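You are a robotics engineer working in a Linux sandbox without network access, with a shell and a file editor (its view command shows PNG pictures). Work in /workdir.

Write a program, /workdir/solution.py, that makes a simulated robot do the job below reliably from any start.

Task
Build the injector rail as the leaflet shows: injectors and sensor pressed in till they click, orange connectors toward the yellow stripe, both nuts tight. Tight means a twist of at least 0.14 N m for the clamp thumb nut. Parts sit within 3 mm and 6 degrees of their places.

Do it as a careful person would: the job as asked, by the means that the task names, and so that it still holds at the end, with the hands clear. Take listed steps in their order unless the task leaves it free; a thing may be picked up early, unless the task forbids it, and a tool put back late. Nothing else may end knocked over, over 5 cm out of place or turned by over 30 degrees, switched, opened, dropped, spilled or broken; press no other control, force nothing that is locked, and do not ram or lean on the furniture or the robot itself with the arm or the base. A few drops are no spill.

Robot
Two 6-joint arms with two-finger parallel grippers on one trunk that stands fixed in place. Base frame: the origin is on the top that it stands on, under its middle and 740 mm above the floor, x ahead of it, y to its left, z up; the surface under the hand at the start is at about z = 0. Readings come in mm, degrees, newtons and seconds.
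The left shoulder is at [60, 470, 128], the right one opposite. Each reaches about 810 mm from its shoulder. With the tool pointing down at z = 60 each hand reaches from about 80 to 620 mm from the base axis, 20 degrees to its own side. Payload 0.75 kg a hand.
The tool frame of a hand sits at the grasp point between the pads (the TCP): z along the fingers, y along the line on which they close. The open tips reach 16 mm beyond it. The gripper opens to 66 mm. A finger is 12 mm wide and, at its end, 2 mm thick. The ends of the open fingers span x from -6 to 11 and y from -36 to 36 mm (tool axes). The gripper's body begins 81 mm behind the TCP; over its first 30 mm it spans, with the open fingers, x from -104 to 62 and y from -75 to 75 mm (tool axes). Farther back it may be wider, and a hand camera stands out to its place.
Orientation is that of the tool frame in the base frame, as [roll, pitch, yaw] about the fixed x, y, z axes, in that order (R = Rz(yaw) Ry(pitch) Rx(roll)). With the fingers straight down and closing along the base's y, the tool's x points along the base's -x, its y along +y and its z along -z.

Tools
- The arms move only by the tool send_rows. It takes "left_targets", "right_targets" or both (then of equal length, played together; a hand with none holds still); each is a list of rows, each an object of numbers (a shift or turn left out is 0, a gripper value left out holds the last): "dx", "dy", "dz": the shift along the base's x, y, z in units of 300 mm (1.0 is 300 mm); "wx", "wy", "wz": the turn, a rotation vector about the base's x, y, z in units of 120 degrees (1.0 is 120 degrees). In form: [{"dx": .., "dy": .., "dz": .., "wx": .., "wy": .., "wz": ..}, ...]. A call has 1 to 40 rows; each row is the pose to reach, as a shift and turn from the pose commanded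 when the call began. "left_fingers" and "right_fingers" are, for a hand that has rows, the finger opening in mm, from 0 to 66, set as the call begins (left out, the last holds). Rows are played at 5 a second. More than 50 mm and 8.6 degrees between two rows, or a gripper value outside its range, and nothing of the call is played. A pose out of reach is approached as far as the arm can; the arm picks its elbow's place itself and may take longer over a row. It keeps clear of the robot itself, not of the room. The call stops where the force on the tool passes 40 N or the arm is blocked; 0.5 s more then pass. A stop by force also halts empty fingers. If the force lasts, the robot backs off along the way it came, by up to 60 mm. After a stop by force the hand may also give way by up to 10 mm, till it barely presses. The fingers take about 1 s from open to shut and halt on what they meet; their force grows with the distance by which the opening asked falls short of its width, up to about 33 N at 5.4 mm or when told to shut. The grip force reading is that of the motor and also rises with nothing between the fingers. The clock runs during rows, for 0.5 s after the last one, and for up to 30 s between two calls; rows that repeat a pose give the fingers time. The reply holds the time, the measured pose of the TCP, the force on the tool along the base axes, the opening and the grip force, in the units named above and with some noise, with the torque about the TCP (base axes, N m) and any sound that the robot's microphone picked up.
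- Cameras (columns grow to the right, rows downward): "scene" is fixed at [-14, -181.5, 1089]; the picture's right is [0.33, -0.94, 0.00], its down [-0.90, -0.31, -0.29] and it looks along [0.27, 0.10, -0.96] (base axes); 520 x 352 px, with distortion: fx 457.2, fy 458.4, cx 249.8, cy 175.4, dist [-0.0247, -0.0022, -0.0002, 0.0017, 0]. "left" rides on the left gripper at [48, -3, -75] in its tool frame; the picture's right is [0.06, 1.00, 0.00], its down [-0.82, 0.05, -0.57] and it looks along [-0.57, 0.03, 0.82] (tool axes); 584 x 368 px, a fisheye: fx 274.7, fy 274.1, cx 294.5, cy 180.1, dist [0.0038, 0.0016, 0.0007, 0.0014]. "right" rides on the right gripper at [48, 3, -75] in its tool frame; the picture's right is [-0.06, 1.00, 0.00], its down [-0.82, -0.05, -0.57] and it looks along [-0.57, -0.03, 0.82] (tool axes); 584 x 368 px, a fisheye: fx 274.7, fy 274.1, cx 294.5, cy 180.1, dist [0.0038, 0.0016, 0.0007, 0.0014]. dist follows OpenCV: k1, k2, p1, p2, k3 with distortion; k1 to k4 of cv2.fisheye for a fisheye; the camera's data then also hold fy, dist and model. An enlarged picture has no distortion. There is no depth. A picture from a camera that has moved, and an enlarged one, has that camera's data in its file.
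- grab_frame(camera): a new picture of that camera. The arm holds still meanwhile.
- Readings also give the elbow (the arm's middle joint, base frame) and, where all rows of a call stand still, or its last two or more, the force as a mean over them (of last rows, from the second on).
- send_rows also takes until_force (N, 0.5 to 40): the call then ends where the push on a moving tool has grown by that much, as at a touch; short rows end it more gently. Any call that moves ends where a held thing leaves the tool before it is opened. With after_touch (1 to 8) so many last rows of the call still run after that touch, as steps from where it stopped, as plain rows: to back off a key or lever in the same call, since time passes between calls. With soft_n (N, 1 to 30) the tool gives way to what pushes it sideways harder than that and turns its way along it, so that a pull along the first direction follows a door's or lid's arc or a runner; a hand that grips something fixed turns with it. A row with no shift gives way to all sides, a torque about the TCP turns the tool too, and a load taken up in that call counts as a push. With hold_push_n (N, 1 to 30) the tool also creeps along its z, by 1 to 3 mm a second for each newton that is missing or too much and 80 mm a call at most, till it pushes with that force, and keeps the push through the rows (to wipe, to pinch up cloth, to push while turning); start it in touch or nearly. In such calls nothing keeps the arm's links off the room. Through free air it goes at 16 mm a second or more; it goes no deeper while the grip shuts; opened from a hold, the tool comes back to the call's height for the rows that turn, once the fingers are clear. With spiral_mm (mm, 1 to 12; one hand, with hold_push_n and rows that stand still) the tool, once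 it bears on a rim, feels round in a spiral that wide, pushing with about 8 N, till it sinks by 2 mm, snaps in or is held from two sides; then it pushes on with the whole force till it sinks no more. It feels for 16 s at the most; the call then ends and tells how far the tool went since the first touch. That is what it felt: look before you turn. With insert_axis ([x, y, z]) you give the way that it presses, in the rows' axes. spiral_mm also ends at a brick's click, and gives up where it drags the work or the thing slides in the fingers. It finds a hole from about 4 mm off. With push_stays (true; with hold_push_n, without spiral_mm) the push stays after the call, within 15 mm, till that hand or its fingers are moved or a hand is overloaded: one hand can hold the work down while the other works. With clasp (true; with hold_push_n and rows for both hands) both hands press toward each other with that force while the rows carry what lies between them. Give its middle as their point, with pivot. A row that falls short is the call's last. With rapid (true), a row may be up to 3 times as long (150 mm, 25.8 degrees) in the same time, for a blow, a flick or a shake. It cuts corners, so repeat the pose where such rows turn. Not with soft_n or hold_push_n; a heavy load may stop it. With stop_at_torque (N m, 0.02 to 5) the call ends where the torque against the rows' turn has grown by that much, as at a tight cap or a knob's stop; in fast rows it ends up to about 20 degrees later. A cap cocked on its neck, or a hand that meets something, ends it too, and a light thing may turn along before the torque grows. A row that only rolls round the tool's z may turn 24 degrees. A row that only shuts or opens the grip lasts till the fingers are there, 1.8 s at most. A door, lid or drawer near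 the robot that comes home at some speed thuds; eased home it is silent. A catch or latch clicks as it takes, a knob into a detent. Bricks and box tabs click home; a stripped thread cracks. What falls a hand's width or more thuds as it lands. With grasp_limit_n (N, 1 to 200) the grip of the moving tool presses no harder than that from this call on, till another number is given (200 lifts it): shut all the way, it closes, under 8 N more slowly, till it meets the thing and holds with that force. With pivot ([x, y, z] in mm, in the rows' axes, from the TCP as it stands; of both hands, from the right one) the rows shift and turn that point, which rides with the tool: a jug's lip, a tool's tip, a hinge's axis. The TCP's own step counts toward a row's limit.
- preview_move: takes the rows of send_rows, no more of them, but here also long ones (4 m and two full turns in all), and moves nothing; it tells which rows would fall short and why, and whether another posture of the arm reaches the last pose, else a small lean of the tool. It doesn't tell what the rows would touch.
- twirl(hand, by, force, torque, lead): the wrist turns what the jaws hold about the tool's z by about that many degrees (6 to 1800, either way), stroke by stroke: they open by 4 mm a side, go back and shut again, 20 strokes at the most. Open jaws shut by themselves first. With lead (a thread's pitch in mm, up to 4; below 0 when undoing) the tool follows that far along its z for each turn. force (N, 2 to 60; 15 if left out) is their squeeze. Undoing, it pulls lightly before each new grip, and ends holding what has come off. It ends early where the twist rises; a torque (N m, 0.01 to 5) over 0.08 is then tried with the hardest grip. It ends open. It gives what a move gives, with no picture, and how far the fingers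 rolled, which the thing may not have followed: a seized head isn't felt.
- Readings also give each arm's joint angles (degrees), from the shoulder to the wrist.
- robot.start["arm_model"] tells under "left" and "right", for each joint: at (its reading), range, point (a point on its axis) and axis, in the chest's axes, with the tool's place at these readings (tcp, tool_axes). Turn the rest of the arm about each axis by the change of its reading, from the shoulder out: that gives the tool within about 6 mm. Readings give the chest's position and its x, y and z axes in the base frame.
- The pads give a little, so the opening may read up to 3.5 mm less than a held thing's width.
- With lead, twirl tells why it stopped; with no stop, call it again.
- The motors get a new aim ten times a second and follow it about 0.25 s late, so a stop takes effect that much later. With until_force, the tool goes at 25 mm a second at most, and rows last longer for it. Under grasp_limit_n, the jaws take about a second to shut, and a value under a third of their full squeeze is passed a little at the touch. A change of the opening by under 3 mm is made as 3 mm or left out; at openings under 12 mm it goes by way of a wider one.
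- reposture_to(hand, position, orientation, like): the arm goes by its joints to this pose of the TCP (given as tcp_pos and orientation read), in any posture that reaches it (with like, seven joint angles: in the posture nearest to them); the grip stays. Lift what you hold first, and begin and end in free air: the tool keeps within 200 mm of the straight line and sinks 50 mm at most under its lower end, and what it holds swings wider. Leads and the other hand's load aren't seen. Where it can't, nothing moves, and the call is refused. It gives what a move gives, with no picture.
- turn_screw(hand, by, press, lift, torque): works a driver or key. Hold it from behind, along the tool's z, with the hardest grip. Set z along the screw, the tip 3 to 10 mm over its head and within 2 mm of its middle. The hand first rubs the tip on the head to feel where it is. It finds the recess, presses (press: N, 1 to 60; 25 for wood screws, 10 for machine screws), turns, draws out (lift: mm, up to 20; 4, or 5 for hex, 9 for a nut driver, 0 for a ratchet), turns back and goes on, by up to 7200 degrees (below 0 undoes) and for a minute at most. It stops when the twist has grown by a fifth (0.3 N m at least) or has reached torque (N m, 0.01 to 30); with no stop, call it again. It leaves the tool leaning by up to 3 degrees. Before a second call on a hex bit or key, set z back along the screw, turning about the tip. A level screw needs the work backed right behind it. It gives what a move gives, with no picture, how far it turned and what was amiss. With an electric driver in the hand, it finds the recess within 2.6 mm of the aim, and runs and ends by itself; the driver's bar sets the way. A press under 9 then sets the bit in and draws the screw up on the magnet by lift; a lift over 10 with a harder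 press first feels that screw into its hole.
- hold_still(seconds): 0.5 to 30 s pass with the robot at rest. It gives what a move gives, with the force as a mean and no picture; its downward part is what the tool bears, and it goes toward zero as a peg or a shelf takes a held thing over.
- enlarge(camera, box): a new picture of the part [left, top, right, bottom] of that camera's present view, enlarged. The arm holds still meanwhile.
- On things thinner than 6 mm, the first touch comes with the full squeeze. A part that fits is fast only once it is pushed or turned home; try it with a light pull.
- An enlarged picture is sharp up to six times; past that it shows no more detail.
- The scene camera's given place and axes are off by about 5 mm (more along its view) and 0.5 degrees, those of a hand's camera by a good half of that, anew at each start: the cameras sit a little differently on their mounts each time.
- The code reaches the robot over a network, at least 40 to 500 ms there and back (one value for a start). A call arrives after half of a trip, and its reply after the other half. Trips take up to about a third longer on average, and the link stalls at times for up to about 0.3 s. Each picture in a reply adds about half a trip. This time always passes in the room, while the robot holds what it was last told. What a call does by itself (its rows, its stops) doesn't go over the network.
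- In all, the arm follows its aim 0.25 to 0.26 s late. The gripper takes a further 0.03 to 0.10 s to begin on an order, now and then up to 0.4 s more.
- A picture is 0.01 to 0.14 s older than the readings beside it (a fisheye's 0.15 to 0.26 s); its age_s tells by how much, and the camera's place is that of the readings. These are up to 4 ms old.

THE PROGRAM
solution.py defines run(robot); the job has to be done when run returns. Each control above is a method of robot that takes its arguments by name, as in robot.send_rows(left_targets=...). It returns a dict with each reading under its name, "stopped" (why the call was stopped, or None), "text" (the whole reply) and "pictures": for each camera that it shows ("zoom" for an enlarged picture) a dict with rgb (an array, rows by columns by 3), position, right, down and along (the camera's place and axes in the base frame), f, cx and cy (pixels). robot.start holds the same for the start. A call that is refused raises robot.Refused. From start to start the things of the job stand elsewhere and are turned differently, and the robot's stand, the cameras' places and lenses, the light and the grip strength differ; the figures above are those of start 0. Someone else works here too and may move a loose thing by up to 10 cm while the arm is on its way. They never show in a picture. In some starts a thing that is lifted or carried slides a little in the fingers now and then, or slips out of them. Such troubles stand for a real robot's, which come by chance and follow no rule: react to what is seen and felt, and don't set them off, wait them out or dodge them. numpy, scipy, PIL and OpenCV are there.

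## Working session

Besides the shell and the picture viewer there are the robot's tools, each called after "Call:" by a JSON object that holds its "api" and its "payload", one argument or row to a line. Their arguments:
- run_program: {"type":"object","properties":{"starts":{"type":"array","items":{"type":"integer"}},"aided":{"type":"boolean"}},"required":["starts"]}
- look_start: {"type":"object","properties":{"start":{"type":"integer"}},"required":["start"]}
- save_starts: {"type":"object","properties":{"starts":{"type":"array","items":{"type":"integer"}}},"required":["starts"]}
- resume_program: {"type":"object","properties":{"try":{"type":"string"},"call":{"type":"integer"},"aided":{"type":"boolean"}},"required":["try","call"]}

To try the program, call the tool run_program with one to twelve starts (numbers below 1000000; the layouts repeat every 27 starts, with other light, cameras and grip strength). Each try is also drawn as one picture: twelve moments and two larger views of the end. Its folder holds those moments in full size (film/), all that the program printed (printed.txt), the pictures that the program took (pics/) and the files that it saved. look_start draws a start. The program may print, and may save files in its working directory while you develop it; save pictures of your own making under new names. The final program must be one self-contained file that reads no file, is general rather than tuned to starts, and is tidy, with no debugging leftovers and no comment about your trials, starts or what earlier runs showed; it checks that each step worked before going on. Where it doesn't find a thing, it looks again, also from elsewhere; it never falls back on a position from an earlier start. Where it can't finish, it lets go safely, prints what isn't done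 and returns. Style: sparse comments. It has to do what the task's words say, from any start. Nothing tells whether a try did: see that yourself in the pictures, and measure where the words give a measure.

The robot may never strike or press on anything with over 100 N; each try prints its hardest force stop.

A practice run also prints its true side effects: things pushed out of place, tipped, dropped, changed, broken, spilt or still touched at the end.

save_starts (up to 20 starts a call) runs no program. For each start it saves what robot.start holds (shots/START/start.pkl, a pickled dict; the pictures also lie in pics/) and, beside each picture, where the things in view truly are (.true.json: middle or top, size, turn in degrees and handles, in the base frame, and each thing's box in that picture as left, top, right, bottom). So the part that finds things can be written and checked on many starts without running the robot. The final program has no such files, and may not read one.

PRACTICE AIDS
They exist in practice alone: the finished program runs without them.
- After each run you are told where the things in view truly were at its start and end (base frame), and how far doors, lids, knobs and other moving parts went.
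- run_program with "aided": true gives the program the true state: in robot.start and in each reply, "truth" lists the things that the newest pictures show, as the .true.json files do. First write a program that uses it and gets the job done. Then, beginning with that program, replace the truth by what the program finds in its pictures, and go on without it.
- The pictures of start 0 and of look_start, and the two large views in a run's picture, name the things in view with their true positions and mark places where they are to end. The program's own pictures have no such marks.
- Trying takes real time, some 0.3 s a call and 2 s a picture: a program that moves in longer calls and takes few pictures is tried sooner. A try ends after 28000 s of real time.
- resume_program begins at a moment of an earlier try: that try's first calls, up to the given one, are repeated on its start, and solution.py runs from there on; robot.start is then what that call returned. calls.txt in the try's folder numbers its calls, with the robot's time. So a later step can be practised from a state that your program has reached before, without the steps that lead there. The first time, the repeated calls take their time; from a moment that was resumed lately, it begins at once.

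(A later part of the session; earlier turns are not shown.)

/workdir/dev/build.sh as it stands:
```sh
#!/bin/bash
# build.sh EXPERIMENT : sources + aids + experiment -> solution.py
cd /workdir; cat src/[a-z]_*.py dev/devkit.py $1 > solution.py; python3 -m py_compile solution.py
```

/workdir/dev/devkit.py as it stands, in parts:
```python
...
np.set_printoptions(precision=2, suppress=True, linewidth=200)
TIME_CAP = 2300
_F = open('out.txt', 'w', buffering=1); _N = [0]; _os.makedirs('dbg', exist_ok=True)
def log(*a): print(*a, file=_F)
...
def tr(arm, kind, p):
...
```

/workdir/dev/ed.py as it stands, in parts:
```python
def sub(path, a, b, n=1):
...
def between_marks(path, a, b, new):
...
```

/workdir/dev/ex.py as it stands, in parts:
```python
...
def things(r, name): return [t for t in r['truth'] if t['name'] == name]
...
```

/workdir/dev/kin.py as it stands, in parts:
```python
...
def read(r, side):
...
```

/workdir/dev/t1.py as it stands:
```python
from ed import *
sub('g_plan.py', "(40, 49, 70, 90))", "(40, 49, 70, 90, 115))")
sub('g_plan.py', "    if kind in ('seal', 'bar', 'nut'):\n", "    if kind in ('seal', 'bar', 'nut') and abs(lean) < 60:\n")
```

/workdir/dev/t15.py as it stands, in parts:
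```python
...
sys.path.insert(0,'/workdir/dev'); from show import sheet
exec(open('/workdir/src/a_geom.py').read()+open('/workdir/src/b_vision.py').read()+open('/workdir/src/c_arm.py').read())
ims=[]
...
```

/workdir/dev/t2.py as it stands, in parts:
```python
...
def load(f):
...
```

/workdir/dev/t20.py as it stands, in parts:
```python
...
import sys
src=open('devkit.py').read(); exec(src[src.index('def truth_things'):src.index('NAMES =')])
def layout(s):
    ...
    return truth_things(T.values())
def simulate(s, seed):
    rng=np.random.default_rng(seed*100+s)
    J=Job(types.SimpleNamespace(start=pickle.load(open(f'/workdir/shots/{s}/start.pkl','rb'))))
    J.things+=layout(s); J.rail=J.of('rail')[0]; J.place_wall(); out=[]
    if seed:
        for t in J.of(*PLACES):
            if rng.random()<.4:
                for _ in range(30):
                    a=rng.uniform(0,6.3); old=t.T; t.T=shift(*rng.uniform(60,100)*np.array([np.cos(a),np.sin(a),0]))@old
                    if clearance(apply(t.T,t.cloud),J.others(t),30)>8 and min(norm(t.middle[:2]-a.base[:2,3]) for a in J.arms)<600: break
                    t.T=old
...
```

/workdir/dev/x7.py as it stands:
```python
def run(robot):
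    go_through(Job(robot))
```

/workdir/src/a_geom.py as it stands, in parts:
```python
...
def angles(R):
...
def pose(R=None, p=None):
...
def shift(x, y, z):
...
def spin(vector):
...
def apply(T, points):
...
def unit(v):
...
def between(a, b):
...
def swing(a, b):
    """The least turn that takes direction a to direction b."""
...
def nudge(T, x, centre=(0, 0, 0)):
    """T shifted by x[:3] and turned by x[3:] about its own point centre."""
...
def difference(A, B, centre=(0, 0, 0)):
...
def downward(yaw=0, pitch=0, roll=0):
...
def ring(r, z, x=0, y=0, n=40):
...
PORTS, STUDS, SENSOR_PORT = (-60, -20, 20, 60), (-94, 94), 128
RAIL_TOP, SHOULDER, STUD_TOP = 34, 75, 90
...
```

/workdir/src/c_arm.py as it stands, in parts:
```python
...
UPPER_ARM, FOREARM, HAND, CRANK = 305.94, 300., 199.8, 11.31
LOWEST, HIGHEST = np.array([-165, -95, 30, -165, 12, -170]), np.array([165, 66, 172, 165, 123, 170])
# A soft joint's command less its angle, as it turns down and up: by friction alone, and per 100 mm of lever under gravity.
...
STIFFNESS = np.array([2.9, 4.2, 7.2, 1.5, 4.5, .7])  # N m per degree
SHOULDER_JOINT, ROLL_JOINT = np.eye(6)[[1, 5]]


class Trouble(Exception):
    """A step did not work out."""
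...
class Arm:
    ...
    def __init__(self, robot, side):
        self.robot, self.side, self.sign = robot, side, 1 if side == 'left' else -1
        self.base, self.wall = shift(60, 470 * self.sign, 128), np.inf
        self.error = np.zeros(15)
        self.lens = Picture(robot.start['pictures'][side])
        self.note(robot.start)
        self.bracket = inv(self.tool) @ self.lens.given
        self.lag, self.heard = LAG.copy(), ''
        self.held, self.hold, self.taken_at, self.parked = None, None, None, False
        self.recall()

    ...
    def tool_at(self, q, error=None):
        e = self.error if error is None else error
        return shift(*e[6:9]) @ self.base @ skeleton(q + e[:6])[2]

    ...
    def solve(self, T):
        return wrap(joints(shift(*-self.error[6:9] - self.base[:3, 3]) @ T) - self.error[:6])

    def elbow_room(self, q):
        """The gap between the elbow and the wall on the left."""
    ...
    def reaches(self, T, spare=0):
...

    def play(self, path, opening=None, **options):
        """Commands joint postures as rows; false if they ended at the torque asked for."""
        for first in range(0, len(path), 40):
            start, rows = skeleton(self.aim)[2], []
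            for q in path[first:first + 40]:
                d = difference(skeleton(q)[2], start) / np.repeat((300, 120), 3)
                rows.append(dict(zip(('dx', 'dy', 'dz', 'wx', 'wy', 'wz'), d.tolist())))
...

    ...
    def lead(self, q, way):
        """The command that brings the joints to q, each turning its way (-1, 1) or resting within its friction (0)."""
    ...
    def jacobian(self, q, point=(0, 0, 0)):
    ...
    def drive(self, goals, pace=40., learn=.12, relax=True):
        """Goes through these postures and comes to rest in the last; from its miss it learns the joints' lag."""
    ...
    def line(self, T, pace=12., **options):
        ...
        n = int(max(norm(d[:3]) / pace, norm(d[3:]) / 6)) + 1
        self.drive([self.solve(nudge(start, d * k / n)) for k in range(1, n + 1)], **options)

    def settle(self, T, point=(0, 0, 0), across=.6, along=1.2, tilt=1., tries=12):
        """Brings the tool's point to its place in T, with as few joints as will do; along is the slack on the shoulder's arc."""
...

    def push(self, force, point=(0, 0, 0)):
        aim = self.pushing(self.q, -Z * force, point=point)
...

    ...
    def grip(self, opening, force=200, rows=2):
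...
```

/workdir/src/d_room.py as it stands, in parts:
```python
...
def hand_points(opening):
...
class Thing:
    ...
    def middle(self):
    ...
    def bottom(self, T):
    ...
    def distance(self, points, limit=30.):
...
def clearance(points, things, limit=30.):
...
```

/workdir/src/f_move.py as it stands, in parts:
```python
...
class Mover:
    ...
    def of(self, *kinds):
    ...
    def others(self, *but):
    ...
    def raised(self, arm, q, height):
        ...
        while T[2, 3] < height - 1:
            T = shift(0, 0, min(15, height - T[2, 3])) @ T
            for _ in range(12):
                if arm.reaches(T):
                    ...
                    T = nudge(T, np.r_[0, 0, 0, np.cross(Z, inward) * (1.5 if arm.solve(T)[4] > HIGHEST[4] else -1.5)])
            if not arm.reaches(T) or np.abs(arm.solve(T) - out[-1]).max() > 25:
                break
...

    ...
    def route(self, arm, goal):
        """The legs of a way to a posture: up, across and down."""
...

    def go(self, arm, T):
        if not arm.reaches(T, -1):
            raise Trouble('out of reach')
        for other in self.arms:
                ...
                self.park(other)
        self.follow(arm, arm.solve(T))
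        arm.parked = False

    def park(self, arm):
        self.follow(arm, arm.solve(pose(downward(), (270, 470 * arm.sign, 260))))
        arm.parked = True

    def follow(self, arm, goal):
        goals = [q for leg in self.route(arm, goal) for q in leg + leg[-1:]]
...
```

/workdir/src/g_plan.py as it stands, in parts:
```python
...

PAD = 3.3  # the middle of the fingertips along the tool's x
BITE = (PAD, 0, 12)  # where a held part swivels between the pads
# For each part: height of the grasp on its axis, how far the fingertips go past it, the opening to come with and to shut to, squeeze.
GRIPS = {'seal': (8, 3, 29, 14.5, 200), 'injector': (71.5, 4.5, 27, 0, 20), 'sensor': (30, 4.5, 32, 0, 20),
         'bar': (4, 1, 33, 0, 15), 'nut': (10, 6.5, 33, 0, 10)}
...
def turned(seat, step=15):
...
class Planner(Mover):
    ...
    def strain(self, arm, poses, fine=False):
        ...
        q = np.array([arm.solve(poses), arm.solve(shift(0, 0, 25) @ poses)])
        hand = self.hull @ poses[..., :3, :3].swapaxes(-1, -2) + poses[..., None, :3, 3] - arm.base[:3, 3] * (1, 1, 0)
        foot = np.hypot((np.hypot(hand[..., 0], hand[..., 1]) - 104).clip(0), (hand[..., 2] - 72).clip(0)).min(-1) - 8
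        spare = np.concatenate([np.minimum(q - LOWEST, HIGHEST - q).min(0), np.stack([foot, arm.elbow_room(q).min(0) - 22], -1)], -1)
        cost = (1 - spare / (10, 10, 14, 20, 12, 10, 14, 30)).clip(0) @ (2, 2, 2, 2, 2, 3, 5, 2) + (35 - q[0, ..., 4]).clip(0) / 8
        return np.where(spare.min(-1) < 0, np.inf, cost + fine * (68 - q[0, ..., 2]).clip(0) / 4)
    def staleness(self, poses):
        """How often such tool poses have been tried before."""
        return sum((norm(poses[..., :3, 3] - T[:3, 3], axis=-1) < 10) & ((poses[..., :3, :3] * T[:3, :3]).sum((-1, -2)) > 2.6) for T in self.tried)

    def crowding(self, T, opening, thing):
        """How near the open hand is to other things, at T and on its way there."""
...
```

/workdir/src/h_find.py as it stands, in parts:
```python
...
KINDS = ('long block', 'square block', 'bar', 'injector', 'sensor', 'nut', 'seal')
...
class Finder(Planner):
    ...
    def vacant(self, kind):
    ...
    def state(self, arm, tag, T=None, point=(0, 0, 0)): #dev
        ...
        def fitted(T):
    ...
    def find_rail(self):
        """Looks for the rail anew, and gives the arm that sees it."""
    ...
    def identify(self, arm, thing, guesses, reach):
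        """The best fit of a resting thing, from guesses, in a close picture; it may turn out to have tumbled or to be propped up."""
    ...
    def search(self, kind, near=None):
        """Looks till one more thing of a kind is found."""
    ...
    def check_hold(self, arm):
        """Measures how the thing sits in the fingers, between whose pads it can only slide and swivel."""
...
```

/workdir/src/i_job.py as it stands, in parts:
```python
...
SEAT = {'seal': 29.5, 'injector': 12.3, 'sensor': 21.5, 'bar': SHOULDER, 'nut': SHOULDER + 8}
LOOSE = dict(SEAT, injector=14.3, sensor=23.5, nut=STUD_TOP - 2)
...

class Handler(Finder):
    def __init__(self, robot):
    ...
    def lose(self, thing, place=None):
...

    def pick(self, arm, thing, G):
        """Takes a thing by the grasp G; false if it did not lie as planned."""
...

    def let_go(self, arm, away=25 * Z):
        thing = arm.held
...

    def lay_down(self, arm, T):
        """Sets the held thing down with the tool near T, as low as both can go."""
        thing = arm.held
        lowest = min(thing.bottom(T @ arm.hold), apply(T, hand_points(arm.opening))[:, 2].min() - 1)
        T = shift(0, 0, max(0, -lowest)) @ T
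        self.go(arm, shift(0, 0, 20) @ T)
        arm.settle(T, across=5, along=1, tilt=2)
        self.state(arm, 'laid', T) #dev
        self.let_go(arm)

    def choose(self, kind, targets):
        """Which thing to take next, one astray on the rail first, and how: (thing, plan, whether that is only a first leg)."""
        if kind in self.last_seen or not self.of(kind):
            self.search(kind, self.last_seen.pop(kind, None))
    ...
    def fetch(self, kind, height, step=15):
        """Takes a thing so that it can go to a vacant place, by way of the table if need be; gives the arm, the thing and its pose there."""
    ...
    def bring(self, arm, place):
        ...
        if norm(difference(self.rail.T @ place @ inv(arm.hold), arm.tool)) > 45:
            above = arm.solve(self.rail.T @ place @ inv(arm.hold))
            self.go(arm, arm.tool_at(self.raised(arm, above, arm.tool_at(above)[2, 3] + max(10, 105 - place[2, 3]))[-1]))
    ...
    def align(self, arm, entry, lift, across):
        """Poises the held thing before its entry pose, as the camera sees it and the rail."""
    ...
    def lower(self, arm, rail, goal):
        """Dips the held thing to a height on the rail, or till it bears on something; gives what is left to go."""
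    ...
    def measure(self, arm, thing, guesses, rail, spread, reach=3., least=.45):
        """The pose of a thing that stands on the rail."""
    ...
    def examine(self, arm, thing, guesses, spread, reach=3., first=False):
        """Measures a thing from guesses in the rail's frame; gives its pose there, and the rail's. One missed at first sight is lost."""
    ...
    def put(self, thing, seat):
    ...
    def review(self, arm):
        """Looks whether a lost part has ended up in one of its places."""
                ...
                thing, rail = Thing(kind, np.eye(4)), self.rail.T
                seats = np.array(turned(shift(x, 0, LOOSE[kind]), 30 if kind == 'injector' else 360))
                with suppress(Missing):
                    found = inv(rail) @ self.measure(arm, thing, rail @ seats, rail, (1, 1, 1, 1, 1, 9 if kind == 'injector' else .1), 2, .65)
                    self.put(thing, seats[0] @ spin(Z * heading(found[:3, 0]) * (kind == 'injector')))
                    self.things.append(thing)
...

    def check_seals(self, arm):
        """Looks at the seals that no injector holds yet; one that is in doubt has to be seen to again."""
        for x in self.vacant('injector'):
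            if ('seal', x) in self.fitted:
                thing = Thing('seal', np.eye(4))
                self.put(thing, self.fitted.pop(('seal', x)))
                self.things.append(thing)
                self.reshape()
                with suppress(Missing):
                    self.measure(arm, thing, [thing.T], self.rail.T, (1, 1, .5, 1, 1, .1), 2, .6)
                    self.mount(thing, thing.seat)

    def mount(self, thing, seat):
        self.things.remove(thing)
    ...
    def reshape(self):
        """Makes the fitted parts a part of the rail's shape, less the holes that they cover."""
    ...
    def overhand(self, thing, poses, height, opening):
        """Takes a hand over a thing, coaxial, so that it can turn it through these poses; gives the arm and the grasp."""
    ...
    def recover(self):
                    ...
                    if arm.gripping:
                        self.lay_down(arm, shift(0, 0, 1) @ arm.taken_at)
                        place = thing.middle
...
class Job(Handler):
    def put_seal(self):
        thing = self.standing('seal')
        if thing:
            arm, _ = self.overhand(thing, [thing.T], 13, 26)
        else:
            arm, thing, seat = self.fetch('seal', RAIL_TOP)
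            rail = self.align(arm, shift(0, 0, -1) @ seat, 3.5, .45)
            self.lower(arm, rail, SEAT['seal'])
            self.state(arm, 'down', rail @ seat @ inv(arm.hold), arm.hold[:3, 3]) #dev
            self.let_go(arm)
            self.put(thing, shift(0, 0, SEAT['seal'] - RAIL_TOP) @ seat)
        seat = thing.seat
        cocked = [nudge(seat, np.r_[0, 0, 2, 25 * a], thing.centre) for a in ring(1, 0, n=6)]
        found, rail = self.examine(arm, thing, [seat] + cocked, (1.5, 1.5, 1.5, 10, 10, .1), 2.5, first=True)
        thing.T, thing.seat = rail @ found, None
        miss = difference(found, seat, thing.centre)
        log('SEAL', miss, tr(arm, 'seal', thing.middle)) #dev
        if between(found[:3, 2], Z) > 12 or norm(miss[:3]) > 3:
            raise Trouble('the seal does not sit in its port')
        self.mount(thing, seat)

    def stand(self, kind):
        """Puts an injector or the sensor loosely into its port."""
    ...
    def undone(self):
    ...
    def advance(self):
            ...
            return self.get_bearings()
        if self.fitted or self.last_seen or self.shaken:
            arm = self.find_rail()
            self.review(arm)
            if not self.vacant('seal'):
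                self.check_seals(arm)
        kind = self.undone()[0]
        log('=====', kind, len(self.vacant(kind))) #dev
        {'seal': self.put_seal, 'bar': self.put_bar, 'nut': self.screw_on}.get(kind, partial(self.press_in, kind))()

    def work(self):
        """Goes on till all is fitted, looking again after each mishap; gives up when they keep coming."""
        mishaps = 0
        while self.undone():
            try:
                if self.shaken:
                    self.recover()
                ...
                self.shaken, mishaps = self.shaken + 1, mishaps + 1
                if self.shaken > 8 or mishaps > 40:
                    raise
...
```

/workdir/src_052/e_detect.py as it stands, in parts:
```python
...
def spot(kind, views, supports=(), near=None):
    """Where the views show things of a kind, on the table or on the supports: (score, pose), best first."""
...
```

```bash
cd /workdir/dev; sed -n 152,190p ../runs/052_start12/out.txt | cut -c1-170; python3 lay.py 2>/dev/null | sed -n '27p' ; cd ..; python3 dev/lay.py | sed -n '24,27p'; cd dev; python3 t20.py "[26]" 0
```

```text
  t398 align [ 0.24  0.35  0.44  0.3  -0.03 -0.07] F [ 0.5 -0.8 -1.7] open 13.8 5.4 
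  t401 lower 2.3  F [ 1.1 -0.2  3.7] open 13.8 5.4 
  t403 lower 0.8  F [ 0.3 -4.5  5.4] open 13.5 4.7 
  t403 down [ 0.73 -0.06 -3.69 -0.02  0.21 -0.15] F [ 0.3 -4.5  5.4] open 13.5 4.7 
  #81 rail 0.81 191 [ 0.13  0.39  0.43 -0.07 -0.11 -0.06] yellow 1.0 lit green 0.2 red 1.0 lit 0.7 green 0.9
  #82 set seal 1.00 146 [ 0.1  -1.85  0.15 15.57  0.1   0.01] green 1.0 lit green 1.0
SEAL [ 0.75  0.11  0.77 -0.31 15.56 -0.03] ([147.0, -157.0, 37.0], -22.0, 15)
TROUBLE Trouble('the seal does not sit in its port')
  #83 whole rail 0.88 319 [ 0.11 -0.55 -0.22  0.01 -0.06 -0.08] yellow 1.0 lit green 0.6 red 1.0 lit 1.0 green 0.7
===== seal 1
plan seal direct right 5.7 [ 149.18 -157.     36.22] [ 73.68   2.08 123.69  -0.13  51.45 -18.33] [ 0.    0.06 -1.  ] -> [ 149.15 -156.91   34.04] [ 68.94   9.71 113.68   
     flat 0.85 propped 0.98 [ 0.03 -0.74  1.98  8.75 -0.2   0.01]
  #84 seal 0.98 106 [-0.6  -0.02  0.06 -6.73 -0.19 -0.02] green 1.0 lit green 1.0
     plain 0.84 tumbled 0.41 [-0.02 -1.   -0.  ]
     flat 0.84 propped 0.97 [ 0.   -0.05  1.    8.15 -0.12  0.  ]
  #85 seal 0.97 154 [ 0.   -0.36  0.34 -0.57  0.08  0.01] green 1.0 lit green 0.9
  t441 at [ 0.46  0.86  0.07  0.41 -0.32 -0.06] F [ 0.4  2.5 -1.5] open 28.6 0.2 
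  t444 gripped [ 0.36  0.56 -0.03  0.41 -0.33 -0.06] F [ 1.1  3.4 -0.1] open 13.8 3.7 
     firm 0.89 slid 0.99 [-0.03  0.3   0.31 -0.01 -2.67  0.  ]
  #86 hold 0.99 169 [-0.3   0.01 -0.32  2.67  0.01  0.01] green 1.0 lit green 1.0
  #87 rail 1.00 164 [-0.81 -0.39  0.2  -0.04 -0.11  0.04] yellow 1.0 lit 1.0 red 1.0
     firm 0.98 slid 0.98 [ 0.01  0.05 -0.1  -0.01 -0.19  0.02]
  #88 hold 0.98 154 [ 0.03  0.06 -0.05  0.    0.   -0.  ] green 1.0 lit green 1.0
  #89 rail 0.98 191 [ 0.02  0.07  0.17  0.01 -0.18  0.09] yellow 1.0 lit 1.0 red 0.9
  t457 align [-0.42 -0.46 10.49 -0.75  0.44 -0.27] F [-0.9 -2.9 -3. ] open 13.8 3.5 
  #90 rail 1.00 196 [-0.08  0.31  0.16 -0.01 -0.24 -0.01] yellow 1.0 lit 1.0 red 1.0
  t466 align [ 0.4  -0.18  0.63 -0.44 -0.04  0.03] F [-2.1 -1.6 -2.3] open 13.8 3.4 
  t468 lower 0.7  F [-1.7 -1.8 -2.1] open 13.8 3.5 
  t468 down [-0.08 -0.81 -3.83 -0.97  0.23  0.1 ] F [-1.7 -1.8 -2.1] open 13.8 3.5 
  #91 rail 0.95 200 [-0.03  0.29  0.37 -0.07 -0.2   0.02] yellow 1.0 lit 0.8 red 1.0
  #92 set seal 1.00 147 [ 0.03 -0.88 -1.29 -0.98  1.16 -0.  ] green 1.0 lit green 1.0
SEAL [ 0.95 -0.05 -1.25 -1.15 -1.    0.  ] ([147.0, -158.0, 35.0], -83.0, 0)
SAVED step04 473.5 cpu 52
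  #93 whole rail 0.81 341 [-0.49  0.27 -3.5  -1.56  0.26  0.17] yellow 1.0 lit green 0.5 red 1.0 lit 1.0 green 0.6
  #94 set seal 1.00 46 [ 0.77 -0.44 -0.06 -0.02 -0.02  0.  ] green 1.0 lit green 1.0
  #95 set seal 0.96 53 [ 0.76 -0.15 -0.04 -0.02  0.    0.  ] green 1.0 lit green 0.9
  #96 set seal 0.98 58 [ 0.8   0.55 -0.04  0.02 -0.01  0.  ] green 1.0 lit green 1.0
  #97 set seal 0.94 58 [ 0.53 -0.12 -0.02  0.01  0.   -0.  ] green 1.0 lit green 0.9
===== injector 4
26 
23 BAR(249,-194,y-93) n(70,-274) n(296,-129) I(5,169,y98) I(29,332,y-121) I(235,410,y177) I(536,327,y75) IB(286,339,y-94) RAIL(207,55,y-141) s(124,240) s(146,336) s(411,437) s(424,345) P(190,-116,y32) SB(360,-260)
24 BAR(99,-214,y59) n(288,-311) n(375,-246) I(163,-32,y-173) I(172,159,y-41) I(388,-147,y-110) I(410,121,y-173) IB(315,250,y-90) RAIL(286,-59,y-91) s(134,243) s(188,78) s(200,316) s(281,435) L(590,16,y-101) P(530,-355,y-131) SB(360,-360)
25 BAR(252,-354,y-82) n(170,-388) n(416,-140) I(120,1,y-4) I(141,135,y179) I(418,346,y158) I(443,195,y70) IB(315,250,y-90) RAIL(302,-60,y-91) s(124,290) s(233,-85) s(244,142) s(406,47) L(594,-92,y-93) P(408,-200,y83) SB(360,-360)
26 BAR(243,-339,y-93) n(274,-80) n(313,-348) I(181,340,y168) I(187,-5,y55) I(395,137,y91) I(465,139,y130) IB(315,200,y-90) RAIL(372,-108,y-95) s(165,270) s(215,-71) s(244,113) s(445,309) L(567,-136,y-86) P(262,-402,y-34,t108) SB(360,-410)
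26 0 sr3 sr5 sl0r2(16s) sl0r2(16s) Ir0 Il1 Il2 Il3 Sr3 Br0 N!FAIL[[274.0, -80.0, 8.0], [313.0, -348.0, 8.0]]
```

```bash
cd /workdir/dev; cat > t25.py <<'E'
from lib import *
import sys
src=open('t20.py').read(); exec(src[src.index('src=open'):src.index('def simulate')])
for s in range(27):
    J=Job(types.SimpleNamespace(start=pickle.load(open(f'/workdir/shots/{s}/start.pkl','rb'))))
    J.things+=layout(s); J.rail=J.of('rail')[0]; out=[]
    for x in STUDS:
        p=apply(J.rail.T,(x,0,0)); arm=min(J.arms,key=lambda a:norm(a.base[:2,3]-p[:2]))
        out.append('%s r=%.0f'%(arm.side,norm(arm.base[:2,3]-p[:2]))+' elbow %.0f/%.0f wrist %.0f'%(arm.solve(pose(downward(),p+Z*109.5))[2],arm.solve(pose(downward(),p+Z*134.5))[2],arm.solve(pose(downward(),p+Z*109.5))[4]))
    print(s,out, J.rail.T[:2,3])
E
python3 t25.py; python3 - <<'E'
import pickle
s=pickle.load(open('/workdir/shots/0/start.pkl','rb'))
for j in s['arm_model']['right']['joints'] if 'joints' in s['arm_model']['right'] else s['arm_model']['right']: print(j)
E
```

```text
0 ['right r=263 elbow 128/124 wrist 65', 'right r=407 elbow 97/94 wrist 71'] [ 257.44 -206.49]
1 ['left r=461 elbow 82/78 wrist 76', 'right r=410 elbow 96/93 wrist 71'] [280.  -29.5]
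2 ['right r=347 elbow 111/108 wrist 67', 'right r=216 elbow 136/132 wrist 67'] [ 225.48 -252.59]
3 ['left r=376 elbow 104/101 wrist 69', 'right r=498 elbow 69/66 wrist 81'] [280.   70.5]
4 ['left r=465 elbow 81/77 wrist 76', 'left r=483 elbow 74/71 wrist 79'] [248.11  45.14]
5 ['right r=502 elbow 68/64 wrist 81', 'right r=383 elbow 103/99 wrist 69'] [236.02 -70.55]
6 ['right r=232 elbow 133/130 wrist 66', 'right r=401 elbow 98/95 wrist 70'] [ 251.19 -221.18]
7 ['left r=382 elbow 103/100 wrist 69', 'right r=474 elbow 78/74 wrist 77'] [260.31  57.43]
8 ['right r=409 elbow 96/93 wrist 71', 'left r=414 elbow 95/92 wrist 71'] [226.87  -5.47]
9 ['right r=420 elbow 93/90 wrist 72', 'right r=294 elbow 122/119 wrist 66'] [ 270.83 -190.69]
10 ['right r=374 elbow 105/102 wrist 69', 'right r=229 elbow 134/130 wrist 66'] [ 280.47 -273.13]
11 ['left r=458 elbow 83/79 wrist 76', 'right r=376 elbow 104/101 wrist 69'] [191.38 -60.4 ]
12 ['right r=475 elbow 77/74 wrist 78', 'right r=292 elbow 122/119 wrist 66'] [148.22 -97.5 ]
13 ['right r=481 elbow 75/72 wrist 78', 'right r=399 elbow 99/96 wrist 70'] [257.5  -86.22]
14 ['right r=309 elbow 119/116 wrist 66', 'right r=471 elbow 79/75 wrist 77'] [ 245.22 -130.5 ]
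15 ['left r=461 elbow 82/78 wrist 76', 'right r=410 elbow 96/93 wrist 71'] [280.  -29.5]
16 ['left r=479 elbow 76/72 wrist 78', 'right r=396 elbow 99/96 wrist 70'] [281.78 -49.5 ]
17 ['right r=356 elbow 109/106 wrist 68', 'right r=489 elbow 73/69 wrist 79'] [ 324.09 -147.45]
18 ['right r=384 elbow 102/99 wrist 69', 'right r=340 elbow 112/109 wrist 67'] [ 132.49 -127.56]
19 ['left r=506 elbow 66/63 wrist 82', 'right r=369 elbow 106/103 wrist 68'] [280.  -79.5]
20 ['left r=469 elbow 79/76 wrist 77', 'right r=393 elbow 100/97 wrist 70'] [270.  -43.5]
21 ['right r=451 elbow 85/81 wrist 75', 'left r=437 elbow 89/86 wrist 73'] [296.22   7.5 ]
22 ['right r=457 elbow 83/80 wrist 75', 'right r=295 elbow 122/118 wrist 66'] [ 294.96 -180.65]
23 ['left r=417 elbow 94/91 wrist 72', 'left r=474 elbow 78/74 wrist 77'] [216.71  62.87]
24 ['left r=480 elbow 76/72 wrist 78', 'right r=399 elbow 99/96 wrist 70'] [286.22 -46.5 ]
25 ['left r=489 elbow 73/69 wrist 79', 'right r=407 elbow 97/94 wrist 71'] [302.22 -47.5 ]
26 ['right r=568 elbow 32/20 wrist 97', 'right r=415 elbow 95/92 wrist 71'] [373.09 -95.55]
at
range
point
axis
slides
tcp
tool_axes
```

```bash
cd /workdir/dev; python3 - <<'E'
import pickle
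s=pickle.load(open('/workdir/shots/0/start.pkl','rb'))
m=s['arm_model']['right']; print(m['range'], m['at'])
E
cat x11.py; cat /tmp/c.txt
```

```text
[[-175.0, 175.0], [-104.0, 70.0], [0.0, 0.0], [2.0, 178.0], [-175.0, 175.0], [-105.0, 126.0], [-175.0, 175.0]] [38.38, -1.37, 0.0, 82.75, -0.02, 99.2, 38.25]
def rows_to(arm, q):
    d = difference(skeleton(q)[2], skeleton(arm.aim)[2]) / np.repeat((300, 120), 3)
    return dict(zip(('dx', 'dy', 'dz', 'wx', 'wy', 'wz'), d.tolist()))
def run(robot):
    J = Job(robot)
    L, R = J.arms
    for a in J.arms: J.park(a)
    R.grip(27)
    rng = np.random.default_rng(int(abs(robot.start['left_tcp_pos'][0]) * 10))
    out = []
    while len(out) < 500:
        r, a = rng.uniform(110, 260), np.radians(rng.uniform(-70, 120))
        p = R.base[:3, 3] * (1, 1, 0) + (r * np.cos(a), r * np.sin(a), rng.uniform(18, 60))
        t = rng.uniform(0, 360); T = pose(turn(np.array([np.cos(np.radians(t)), np.sin(np.radians(t)), 0]) * rng.uniform(0, 55)) @ downward(rng.uniform(0, 360)), p)
        if not R.reaches(T, 3): continue
        P = apply(T, hand_points(27)) - R.base[:3, 3] * (1, 1, 0)
        m = norm(P[P[:, 2] < 200, :2], axis=1).min()
        if not 70 < m < 160: continue
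        q = R.solve(T); hi = R.solve(shift(*unit((p - R.base[:3, 3]) * (1, 1, 0)) * 90) @ shift(0, 0, 60) @ T)
        path = [R.aim + (hi - R.aim) * k / 6 for k in range(1, 7)] + [q]
        rows = [rows_to(R, x) for x in path]
        try: text = robot.preview_move(right_targets=rows)['text']
        except robot.Refused as e: text = 'refused ' + str(e)
        out.append((T, q, text))
    _pk.dump(out, open('samples.pkl', 'wb'))
    T = R.tool_at(np.array([-4.23, -29.66, 163.52, 11.88, 28.56, -20.74]))
    J.go(R, shift(0, 0, 45) @ T)
    R.line(shift(-10, 0, 0) @ T); log(difference(R.tool, T), says(R), list(R.reply))
    R.line(shift(0, 0, 45) @ T); log(difference(R.tool, shift(0, 0, 45) @ T), says(R))
    J.park(R)
23 1 sl2 sl2 sl2 sl2 Il0 Il4l0 Il2l0(9s) Il7l0(12s) Sr2 Br2 Nr0l0 Nr0
24 1 sl2 sl4 sl0r2(13s) sl0r2(11s) Il0 Il1 Ir2 Il3 Sr1 Br0 Nr0l0 Nr0
25 1 sl2 sr2 sl0r2(12s) sl0r2(17s) Il0 Il0 Ir2 Il4l0(12s) Sr0 Br0 Nr0l0 Nr2r0
26 1 sr3 sr5 sl0r2(12s) sl0r2(10s) Ir0 Il0 Il1 Il3r0(9s) Sr0 Br0 N!FAIL[[274.0, -80.0, 8.0], [313.0, -348.0, 8.0]]
0 1 sr2 sr2 sr5 sl0r2(13s) Ir0 Ir1 Il1 Il0 Sr0 Br0 Nr0 Nr0
1 1 sl2 sr2 sr2 sl0r2(15s) Il0 Il1 Il3 Il4 Sr1 Br0 Nr0l0 Nr0
2 1 sr2 sr3 sr5 sr5 Il1 Ir1 Ir4 Il0r0 Sr0 Br0 Nr0 Nr0
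3 1 sl2 sl2 sl2 sl5l2 Il0 Ir1 Il1 Il4 Sr0 Br2 Nr0l0 Nr0
4 1 sl2 sl2 sl2 sl2 Il0 Il1 Il3l0(12s) Il4l0(12s) Sr2 Br2 Nr0 Nr0l0
5 1 sr2 sr5 sl5 sl5 Il0 Il0 Il1 Il1 Sl2r0(25s) Br0 Nr0 Nr0
6 1 sr2 sr2 sr2 sr2 Ir1 Il5 Il2 Il1 Sr0 Br0 Nr0 Nr0
7 1 sl2 sl2 sl2 sl4 Il1 Il1 Il1 Il4r0(12s) Sr0 Br2 Nr0l0 Nr0
```

```bash
cd /workdir/dev; python3 - <<'E'
from ed import *
sub('c_arm.py',"np.array([-165, -95, 30, -165, 12, -170])","np.array([-165, -95, 22, -165, 12, -170])")
sub('c_arm.py',"SHOULDER_JOINT, ROLL_JOINT = np.eye(6)[[1, 5]]\n","""SHOULDER_JOINT, ROLL_JOINT = np.eye(6)[[1, 5]]
PAD = 3.3  # the middle of the fingertips along the tool's x
BITE = (PAD, 0, 12)  # where a held part swivels between the pads
""")
sub('g_plan.py',"""PAD = 3.3  # the middle of the fingertips along the tool's x
BITE = (PAD, 0, 12)  # where a held part swivels between the pads
""","")
sub('c_arm.py',"""(joint offsets, base shift, camera mount).\"\"\"""","""(joint offsets, base shift, camera mount) and by the height felt at a spot.\"\"\"""")
sub('c_arm.py',"        self.error = np.zeros(15)\n","        self.error, self.felt = np.zeros(15), 0.\n")
sub('c_arm.py',"return shift(*e[6:9]) @ self.base @","return shift(*e[6:9] + Z * self.felt) @ self.base @")
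sub('c_arm.py',"shift(*-self.error[6:9] - self.base[:3, 3]) @ T)","shift(*-self.error[6:9] - Z * self.felt - self.base[:3, 3]) @ T)")
sub('c_arm.py',"""    def play(self, path,""","""    def within_reach(self, T):
        \"\"\"T, leaning outward about the fingertips as far as the arm is too short for it.\"\"\"
        for _ in range(80):
            if self.solve(T)[2] > LOWEST[2]:
                break
            T = nudge(T, np.r_[0, 0, 0, .4 * unit(np.cross(T[:3, 2], T[:3, 3] - self.base[:3, 3]))], BITE)
        return T

    def play(self, path,""")
sub('c_arm.py',"self.drive([self.solve(nudge(start, d * k / n)) for k","self.drive([self.solve(self.within_reach(nudge(start, d * k / n))) for k")
sub('c_arm.py',"""    def push(self, force, point""","""    def touch(self, points):
        \"\"\"Dips till the lowest of these points of the tool bears on something, and gives its height there, or None.\"\"\"
        def height():
            return apply(self.tool, points)[:, 2].min()

        start, aim, rate = height(), self.lead(self.q, SHOULDER_JOINT), -self.jacobian(self.q, BITE)[2, 1]
        for angle in np.arange(.7, 16 / rate + 1, .35):
            self.play([aim + SHOULDER_JOINT * angle] * 2)
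            log('      touch %.2f %.2f %.2f' % (angle, height(), angle - (start - height()) / rate), self.force) #dev
            if angle - (start - height()) / rate > .65:
                self.push(0)
                return height()

    def push(self, force, point""")
between_marks('f_move.py',"            T = shift(0, 0, min(15, height - T[2, 3])) @ T\n","            if not arm.reaches(T) or np.abs","""            T = arm.within_reach(shift(0, 0, min(15, height - T[2, 3])) @ T)
            for _ in range(12):
                if arm.reaches(T):
                    break
                inward = unit((arm.base[:3, 3] - T[:3, 3]) * (1, 1, 0))
                if arm.solve(T)[2] < LOWEST[2]:
                    T = shift(*3 * inward) @ T
                elif arm.elbow_room(arm.solve(T)) <= 22:
                    T = shift(*-3 * inward) @ T
                else:
                    T = nudge(T, np.r_[0, 0, 0, np.cross(Z, inward) * (1.5 if arm.solve(T)[4] > HIGHEST[4] else -1.5)])
""")
sub('f_move.py',"""    def go(self, arm, T):
        if not""","""    def go(self, arm, T):
        T = arm.within_reach(T)
        if not""")
sub('f_move.py',"        self.follow(arm, arm.solve(T))\n        arm.parked = False","        self.travel(arm, T)\n        arm.parked = False")
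sub('f_move.py',"self.follow(arm, arm.solve(pose(downward(), (270, 470 * arm.sign, 260))))","self.travel(arm, pose(downward(), (270, 470 * arm.sign, 260)))")
between_marks('f_move.py',"    def follow(self, arm, goal):",None,"""    def travel(self, arm, T):
        arm.felt = 0.
        arm.drive([q for leg in self.route(arm, arm.solve(T)) for q in leg + leg[-1:]])
""")
sub('g_plan.py',"""        hand = self.hull @""","""        q[1, ..., 2] = q[1, ..., 2].clip(LOWEST[2])
        hand = self.hull @""")
sub('g_plan.py',"(10, 10, 14, 20, 12, 10, 14, 30)).clip(0) @ (2, 2, 2, 2, 2, 3, 5, 2)","(10, 10, 22, 20, 12, 10, 14, 30)).clip(0) @ (2, 2, 4, 2, 2, 3, 5, 2)")
sub('g_plan.py',"""        \"\"\"How often such tool poses have been tried before.\"\"\"
        return sum(""","""        \"\"\"A cost for each time that such tool poses have been tried before.\"\"\"
        return 2 * sum(""")
between_marks('i_job.py',"    def pick(self, arm, thing, G):","    def let_go(","""    def confirm(self, arm, thing, G, reach):
        \"\"\"Measures a thing that lies before the fingers; false if it is gone, or if the grasp G no longer suits it.\"\"\"
        planned = thing.T
        if thing.seat is not None:
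            thing.seat, rail = self.examine(arm, thing, [thing.seat], (1.2, 1.2, .8, 8, 8, .1), first=True)
            thing.T = rail @ thing.seat
        elif (fit := self.identify(arm, thing, [planned], reach)).score > .48:
            thing.T = fit.T
        else:
            log('  GONE') #dev
            self.lose(thing)
            return False
        change, T = difference(thing.T, planned, thing.centre), thing.T @ G
        for other in self.of(*KINDS):
            if other is not thing and other.seat is None and other.distance(thing.middle[None], 70) < 70:
                other.T = shift(*change[:2], 0) @ other.T
        if not (norm(change[:3]) < 12 and norm(change[3:]) < 10 and arm.reaches(T, -1) and self.crowding(T, GRIPS[thing.kind][2], thing) < np.inf): log('  replan', change) #dev
        return norm(change[:3]) < 12 and norm(change[3:]) < 10 and arm.reaches(T, -1) and self.crowding(T, GRIPS[thing.kind][2], thing) < np.inf

    def feel_table(self, arm, thing, G):
        \"\"\"Corrects the arm's height by touching the table with the open fingers, where they are to go near it.\"\"\"
        points, flat = hand_points(arm.opening), shift(0, 0, -thing.bottom(thing.T)) @ thing.T
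        hand = apply(flat @ G, points)
        gap = hand[:, 2].min()
        if 1 < gap < 9 and thing.bottom(thing.T) < 7 and clearance(np.vstack([hand - gap * Z, apply(flat, thing.cloud)]), self.others(thing), 3) > 1:
            level = arm.touch(points)
            log('  LEVEL', arm.side, thing.kind, level, 'seen %.1f' % thing.bottom(thing.T), thing.middle) #dev
            if level is not None:
                arm.felt, thing.T = arm.felt - level, flat
            arm.line(thing.T @ G, 5)

    def pick(self, arm, thing, G):
        \"\"\"Takes a thing by the grasp G; false if it did not lie as planned.\"\"\"
        width, shut, force = GRIPS[thing.kind][2:]
        arm.grip(width)
        self.go(arm, shift(0, 0, 25) @ thing.T @ G)
        if not self.confirm(arm, thing, G, 12):
            return False
        arm.line(shift(0, 0, 15) @ thing.T @ G)
        arm.line(thing.T @ G, 5)
        self.feel_table(arm, thing, G)
        if not self.confirm(arm, thing, G, 7):
            return False
        T = thing.T @ G
        arm.settle(T, across=1, along=.8)
        self.state(arm, 'at', T) #dev
        if norm(difference(T, arm.tool)[:3]) > 4:
            raise Trouble('the hand does not get to the ' + thing.kind)
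        arm.grip(shut, force, 6)
        self.state(arm, 'gripped', T) #dev
        arm.held, arm.hold, arm.taken_at, thing.seat = thing, inv(arm.tool) @ thing.T, T, None
        bite, axis = apply(G, BITE), arm.hold[:3, 2]
        arm.hold = nudge(arm.hold, np.r_[0, -apply(arm.hold, bite)[1], 0, angles(swing(axis, axis * (1, 0, 1)))], bite)
        arm.line(shift(0, 0, 25) @ T)
        self.check_hold(arm)
        return True

""")
between_marks('i_job.py',"    def lay_down(self, arm, T):","    def choose(","""    def lay_down(self, arm, T):
        \"\"\"Sets the held thing down with the tool near T, as low as both can go.\"\"\"
        points = np.vstack([apply(arm.hold, arm.held.cloud), hand_points(arm.opening)])
        T = shift(0, 0, 2 - min(0, apply(T, points)[:, 2].min())) @ T
        self.go(arm, shift(0, 0, 20) @ T)
        arm.settle(T, across=5, along=2, tilt=2)
        level = arm.touch(points) #dev
        log('  LAID', level) #dev
        arm.touch(points) if False else None
        self.state(arm, 'laid', T) #dev
        self.let_go(arm)

""")
sub('i_job.py',"""        level = arm.touch(points) #dev
        log('  LAID', level) #dev
        arm.touch(points) if False else None
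""","""        arm.touch(points)
""")
sub('i_job.py',"self.lay_down(arm, shift(0, 0, 1) @ arm.taken_at)","self.lay_down(arm, arm.taken_at)")
sub('i_job.py',"above = arm.solve(self.rail.T @ place @ inv(arm.hold))","above = arm.solve(arm.within_reach(self.rail.T @ place @ inv(arm.hold)))")
sub('i_job.py',"""class Handler(Finder):""","""def cocked(seat):
    \"\"\"A seal's seat, and the ways in which it may hang askew there.\"\"\"
    return [seat] + [nudge(seat, np.r_[0, 0, 2, a], (0, 0, 5.5)) for tilt in (22, 45) for a in ring(tilt, 0, n=6)]


def sits(seat):
    return between(seat[:3, 2], Z) < 12 and min(norm(apply(seat, (0, 0, 5.5)) - (x, 0, SEAT['seal'] + 5.5)) for x in PORTS) < 3


class Handler(Finder):""")
between_marks('i_job.py',"                seats = np.array(turned(shift(x, 0, LOOSE[kind])","                    self.put(thing, seats[0]","""                seat = shift(x, 0, LOOSE[kind])
                seats = np.array({'seal': cocked, 'injector': partial(turned, step=30)}.get(kind, lambda seat: [seat])(seat))
                with suppress(Missing):
                    found = inv(rail) @ self.measure(arm, thing, rail @ seats, rail, (1, 1, 1, 2, 2, 9 if kind == 'injector' else .1), 2, .65)
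""")
sub('i_job.py',"self.put(thing, seats[0] @ spin(Z * heading","self.put(thing, seat @ spin(Z * heading")
between_marks('i_job.py',"    def check_seals(self, arm):","    def mount(","""    def check_seals(self, arm):
        \"\"\"Looks at the seals that no injector covers yet; one that is in doubt has to be seen to again.\"\"\"
        for x in self.vacant('injector'):
            if clearance(apply(self.rail.T, [(x, 0, 40)]), self.of('injector')) > 10:
                thing = Thing('seal', np.eye(4))
                self.put(thing, self.fitted.pop(('seal', x)))
                self.things.append(thing)
                self.reshape()
                with suppress(Missing):
                    self.measure(arm, thing, [thing.T], self.rail.T, (1, 1, .5, 1, 1, .1), 2, .72)
                    self.mount(thing, thing.seat)

""")
between_marks('i_job.py',"    def put_seal(self):","    def stand(self, kind):","""    def put_seal(self):
        thing = next((thing for thing in self.of('seal') if thing.seat is not None and sits(thing.seat)), None)
        if thing:
            arm, _ = self.overhand(thing, [thing.T], 13, 26)
        else:
            arm, thing, seat = self.fetch('seal', RAIL_TOP)
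            rail = self.align(arm, shift(0, 0, -1) @ seat, 3.5, .45)
            self.lower(arm, rail, SEAT['seal'])
            self.state(arm, 'down', rail @ seat @ inv(arm.hold), arm.hold[:3, 3]) #dev
            self.let_go(arm)
            self.put(thing, shift(0, 0, SEAT['seal'] - RAIL_TOP) @ seat)
        seat = shift(min(PORTS, key=lambda x: abs(x - thing.seat[0, 3])), 0, SEAT['seal'])
        found, _ = self.examine(arm, thing, cocked(seat), (1.5, 1.5, 1.2, 10, 10, .1), 2.5, first=True)
        self.put(thing, found)
        log('SEAL', difference(found, seat, thing.centre), tr(arm, 'seal', thing.middle)) #dev
        if not sits(found):
            raise Trouble('the seal does not sit in its port')
        self.mount(thing, seat)

""")
between_marks('i_job.py',"        if self.fitted or self.last_seen or self.shaken:\n","    def work(self):","""        arm = self.find_rail()
        self.review(arm)
        kind = self.undone()[0]
        log('=====', kind, len(self.vacant(kind))) #dev
        if kind == 'injector':
            if kind in self.last_seen:
                return self.search(kind, self.last_seen.pop(kind))
            self.check_seals(arm)
            while self.vacant('seal'):
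                log('  SEAL IN DOUBT') #dev
                self.put_seal()
        {'seal': self.put_seal, 'bar': self.put_bar, 'nut': self.screw_on}.get(kind, partial(self.press_in, kind))()

""")
sub('i_job.py',"if self.shaken > 8 or mishaps > 40:","if self.shaken > 10 or mishaps > 50:")
sub('devkit.py',"TIME_CAP = 2300","TIME_CAP = 2900")
E
pkill -f t20.py; cat /tmp/c.txt | tail -n +13; python3 t20.py "[26]" 0
```

```text
8 1 sr2 sl2 sl2 sl2 Il0 Il1 Il4 Il4l0(8s) Sr3 Br0 Nr0 Nl0
9 1 sr2 sr2 sr2 sr2 Il0 Il1 Il3 Il2r0(9s) Sr0 Br0 Nr0 Nr0
10 1 sr2 sr2 sr5 sl0r2(14s) Ir0 Il1r0 Il0r0 Il3r0(9s) Sr1 Br0 Nr0 Nr0
11 1 sr2 sr2 sr3 Il0 Il1 Il1 Il2 Sr0 Br0 Nr0 Nr0
26 0 sr3 sr5 sl0r2(15s) sl0r2(12s) Ir0 Il1 Il2 Il3 Sr3 Br0 Nr13 Nr0Traceback (most recent call last):
  File "<stdin>", line 208, in <module>
  File "/workdir/dev/ed.py", line 3, in sub
    s = open(path).read(); assert s.count(a) == n, (path, a, s.count(a)); open(path, 'w').write(s.replace(a, b))
        ~~~~^^^^^^
FileNotFoundError: [Errno 2] No such file or directory: '/workdir/src/devkit.py'
```

```bash
cd /workdir; sed -i 's/^TIME_CAP = 2300/TIME_CAP = 2900/' dev/devkit.py; dev/build.sh dev/x7.py; grep -n "self.follow\|\.follow(" src/*.py; python3 -m pyflakes solution.py 2>/dev/null | head
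```

```text
src/h_find.py:161:            self.cal.follow(arm, picture, fit, play)
src/h_find.py:192:            self.cal.follow(arm, picture, fit)
```

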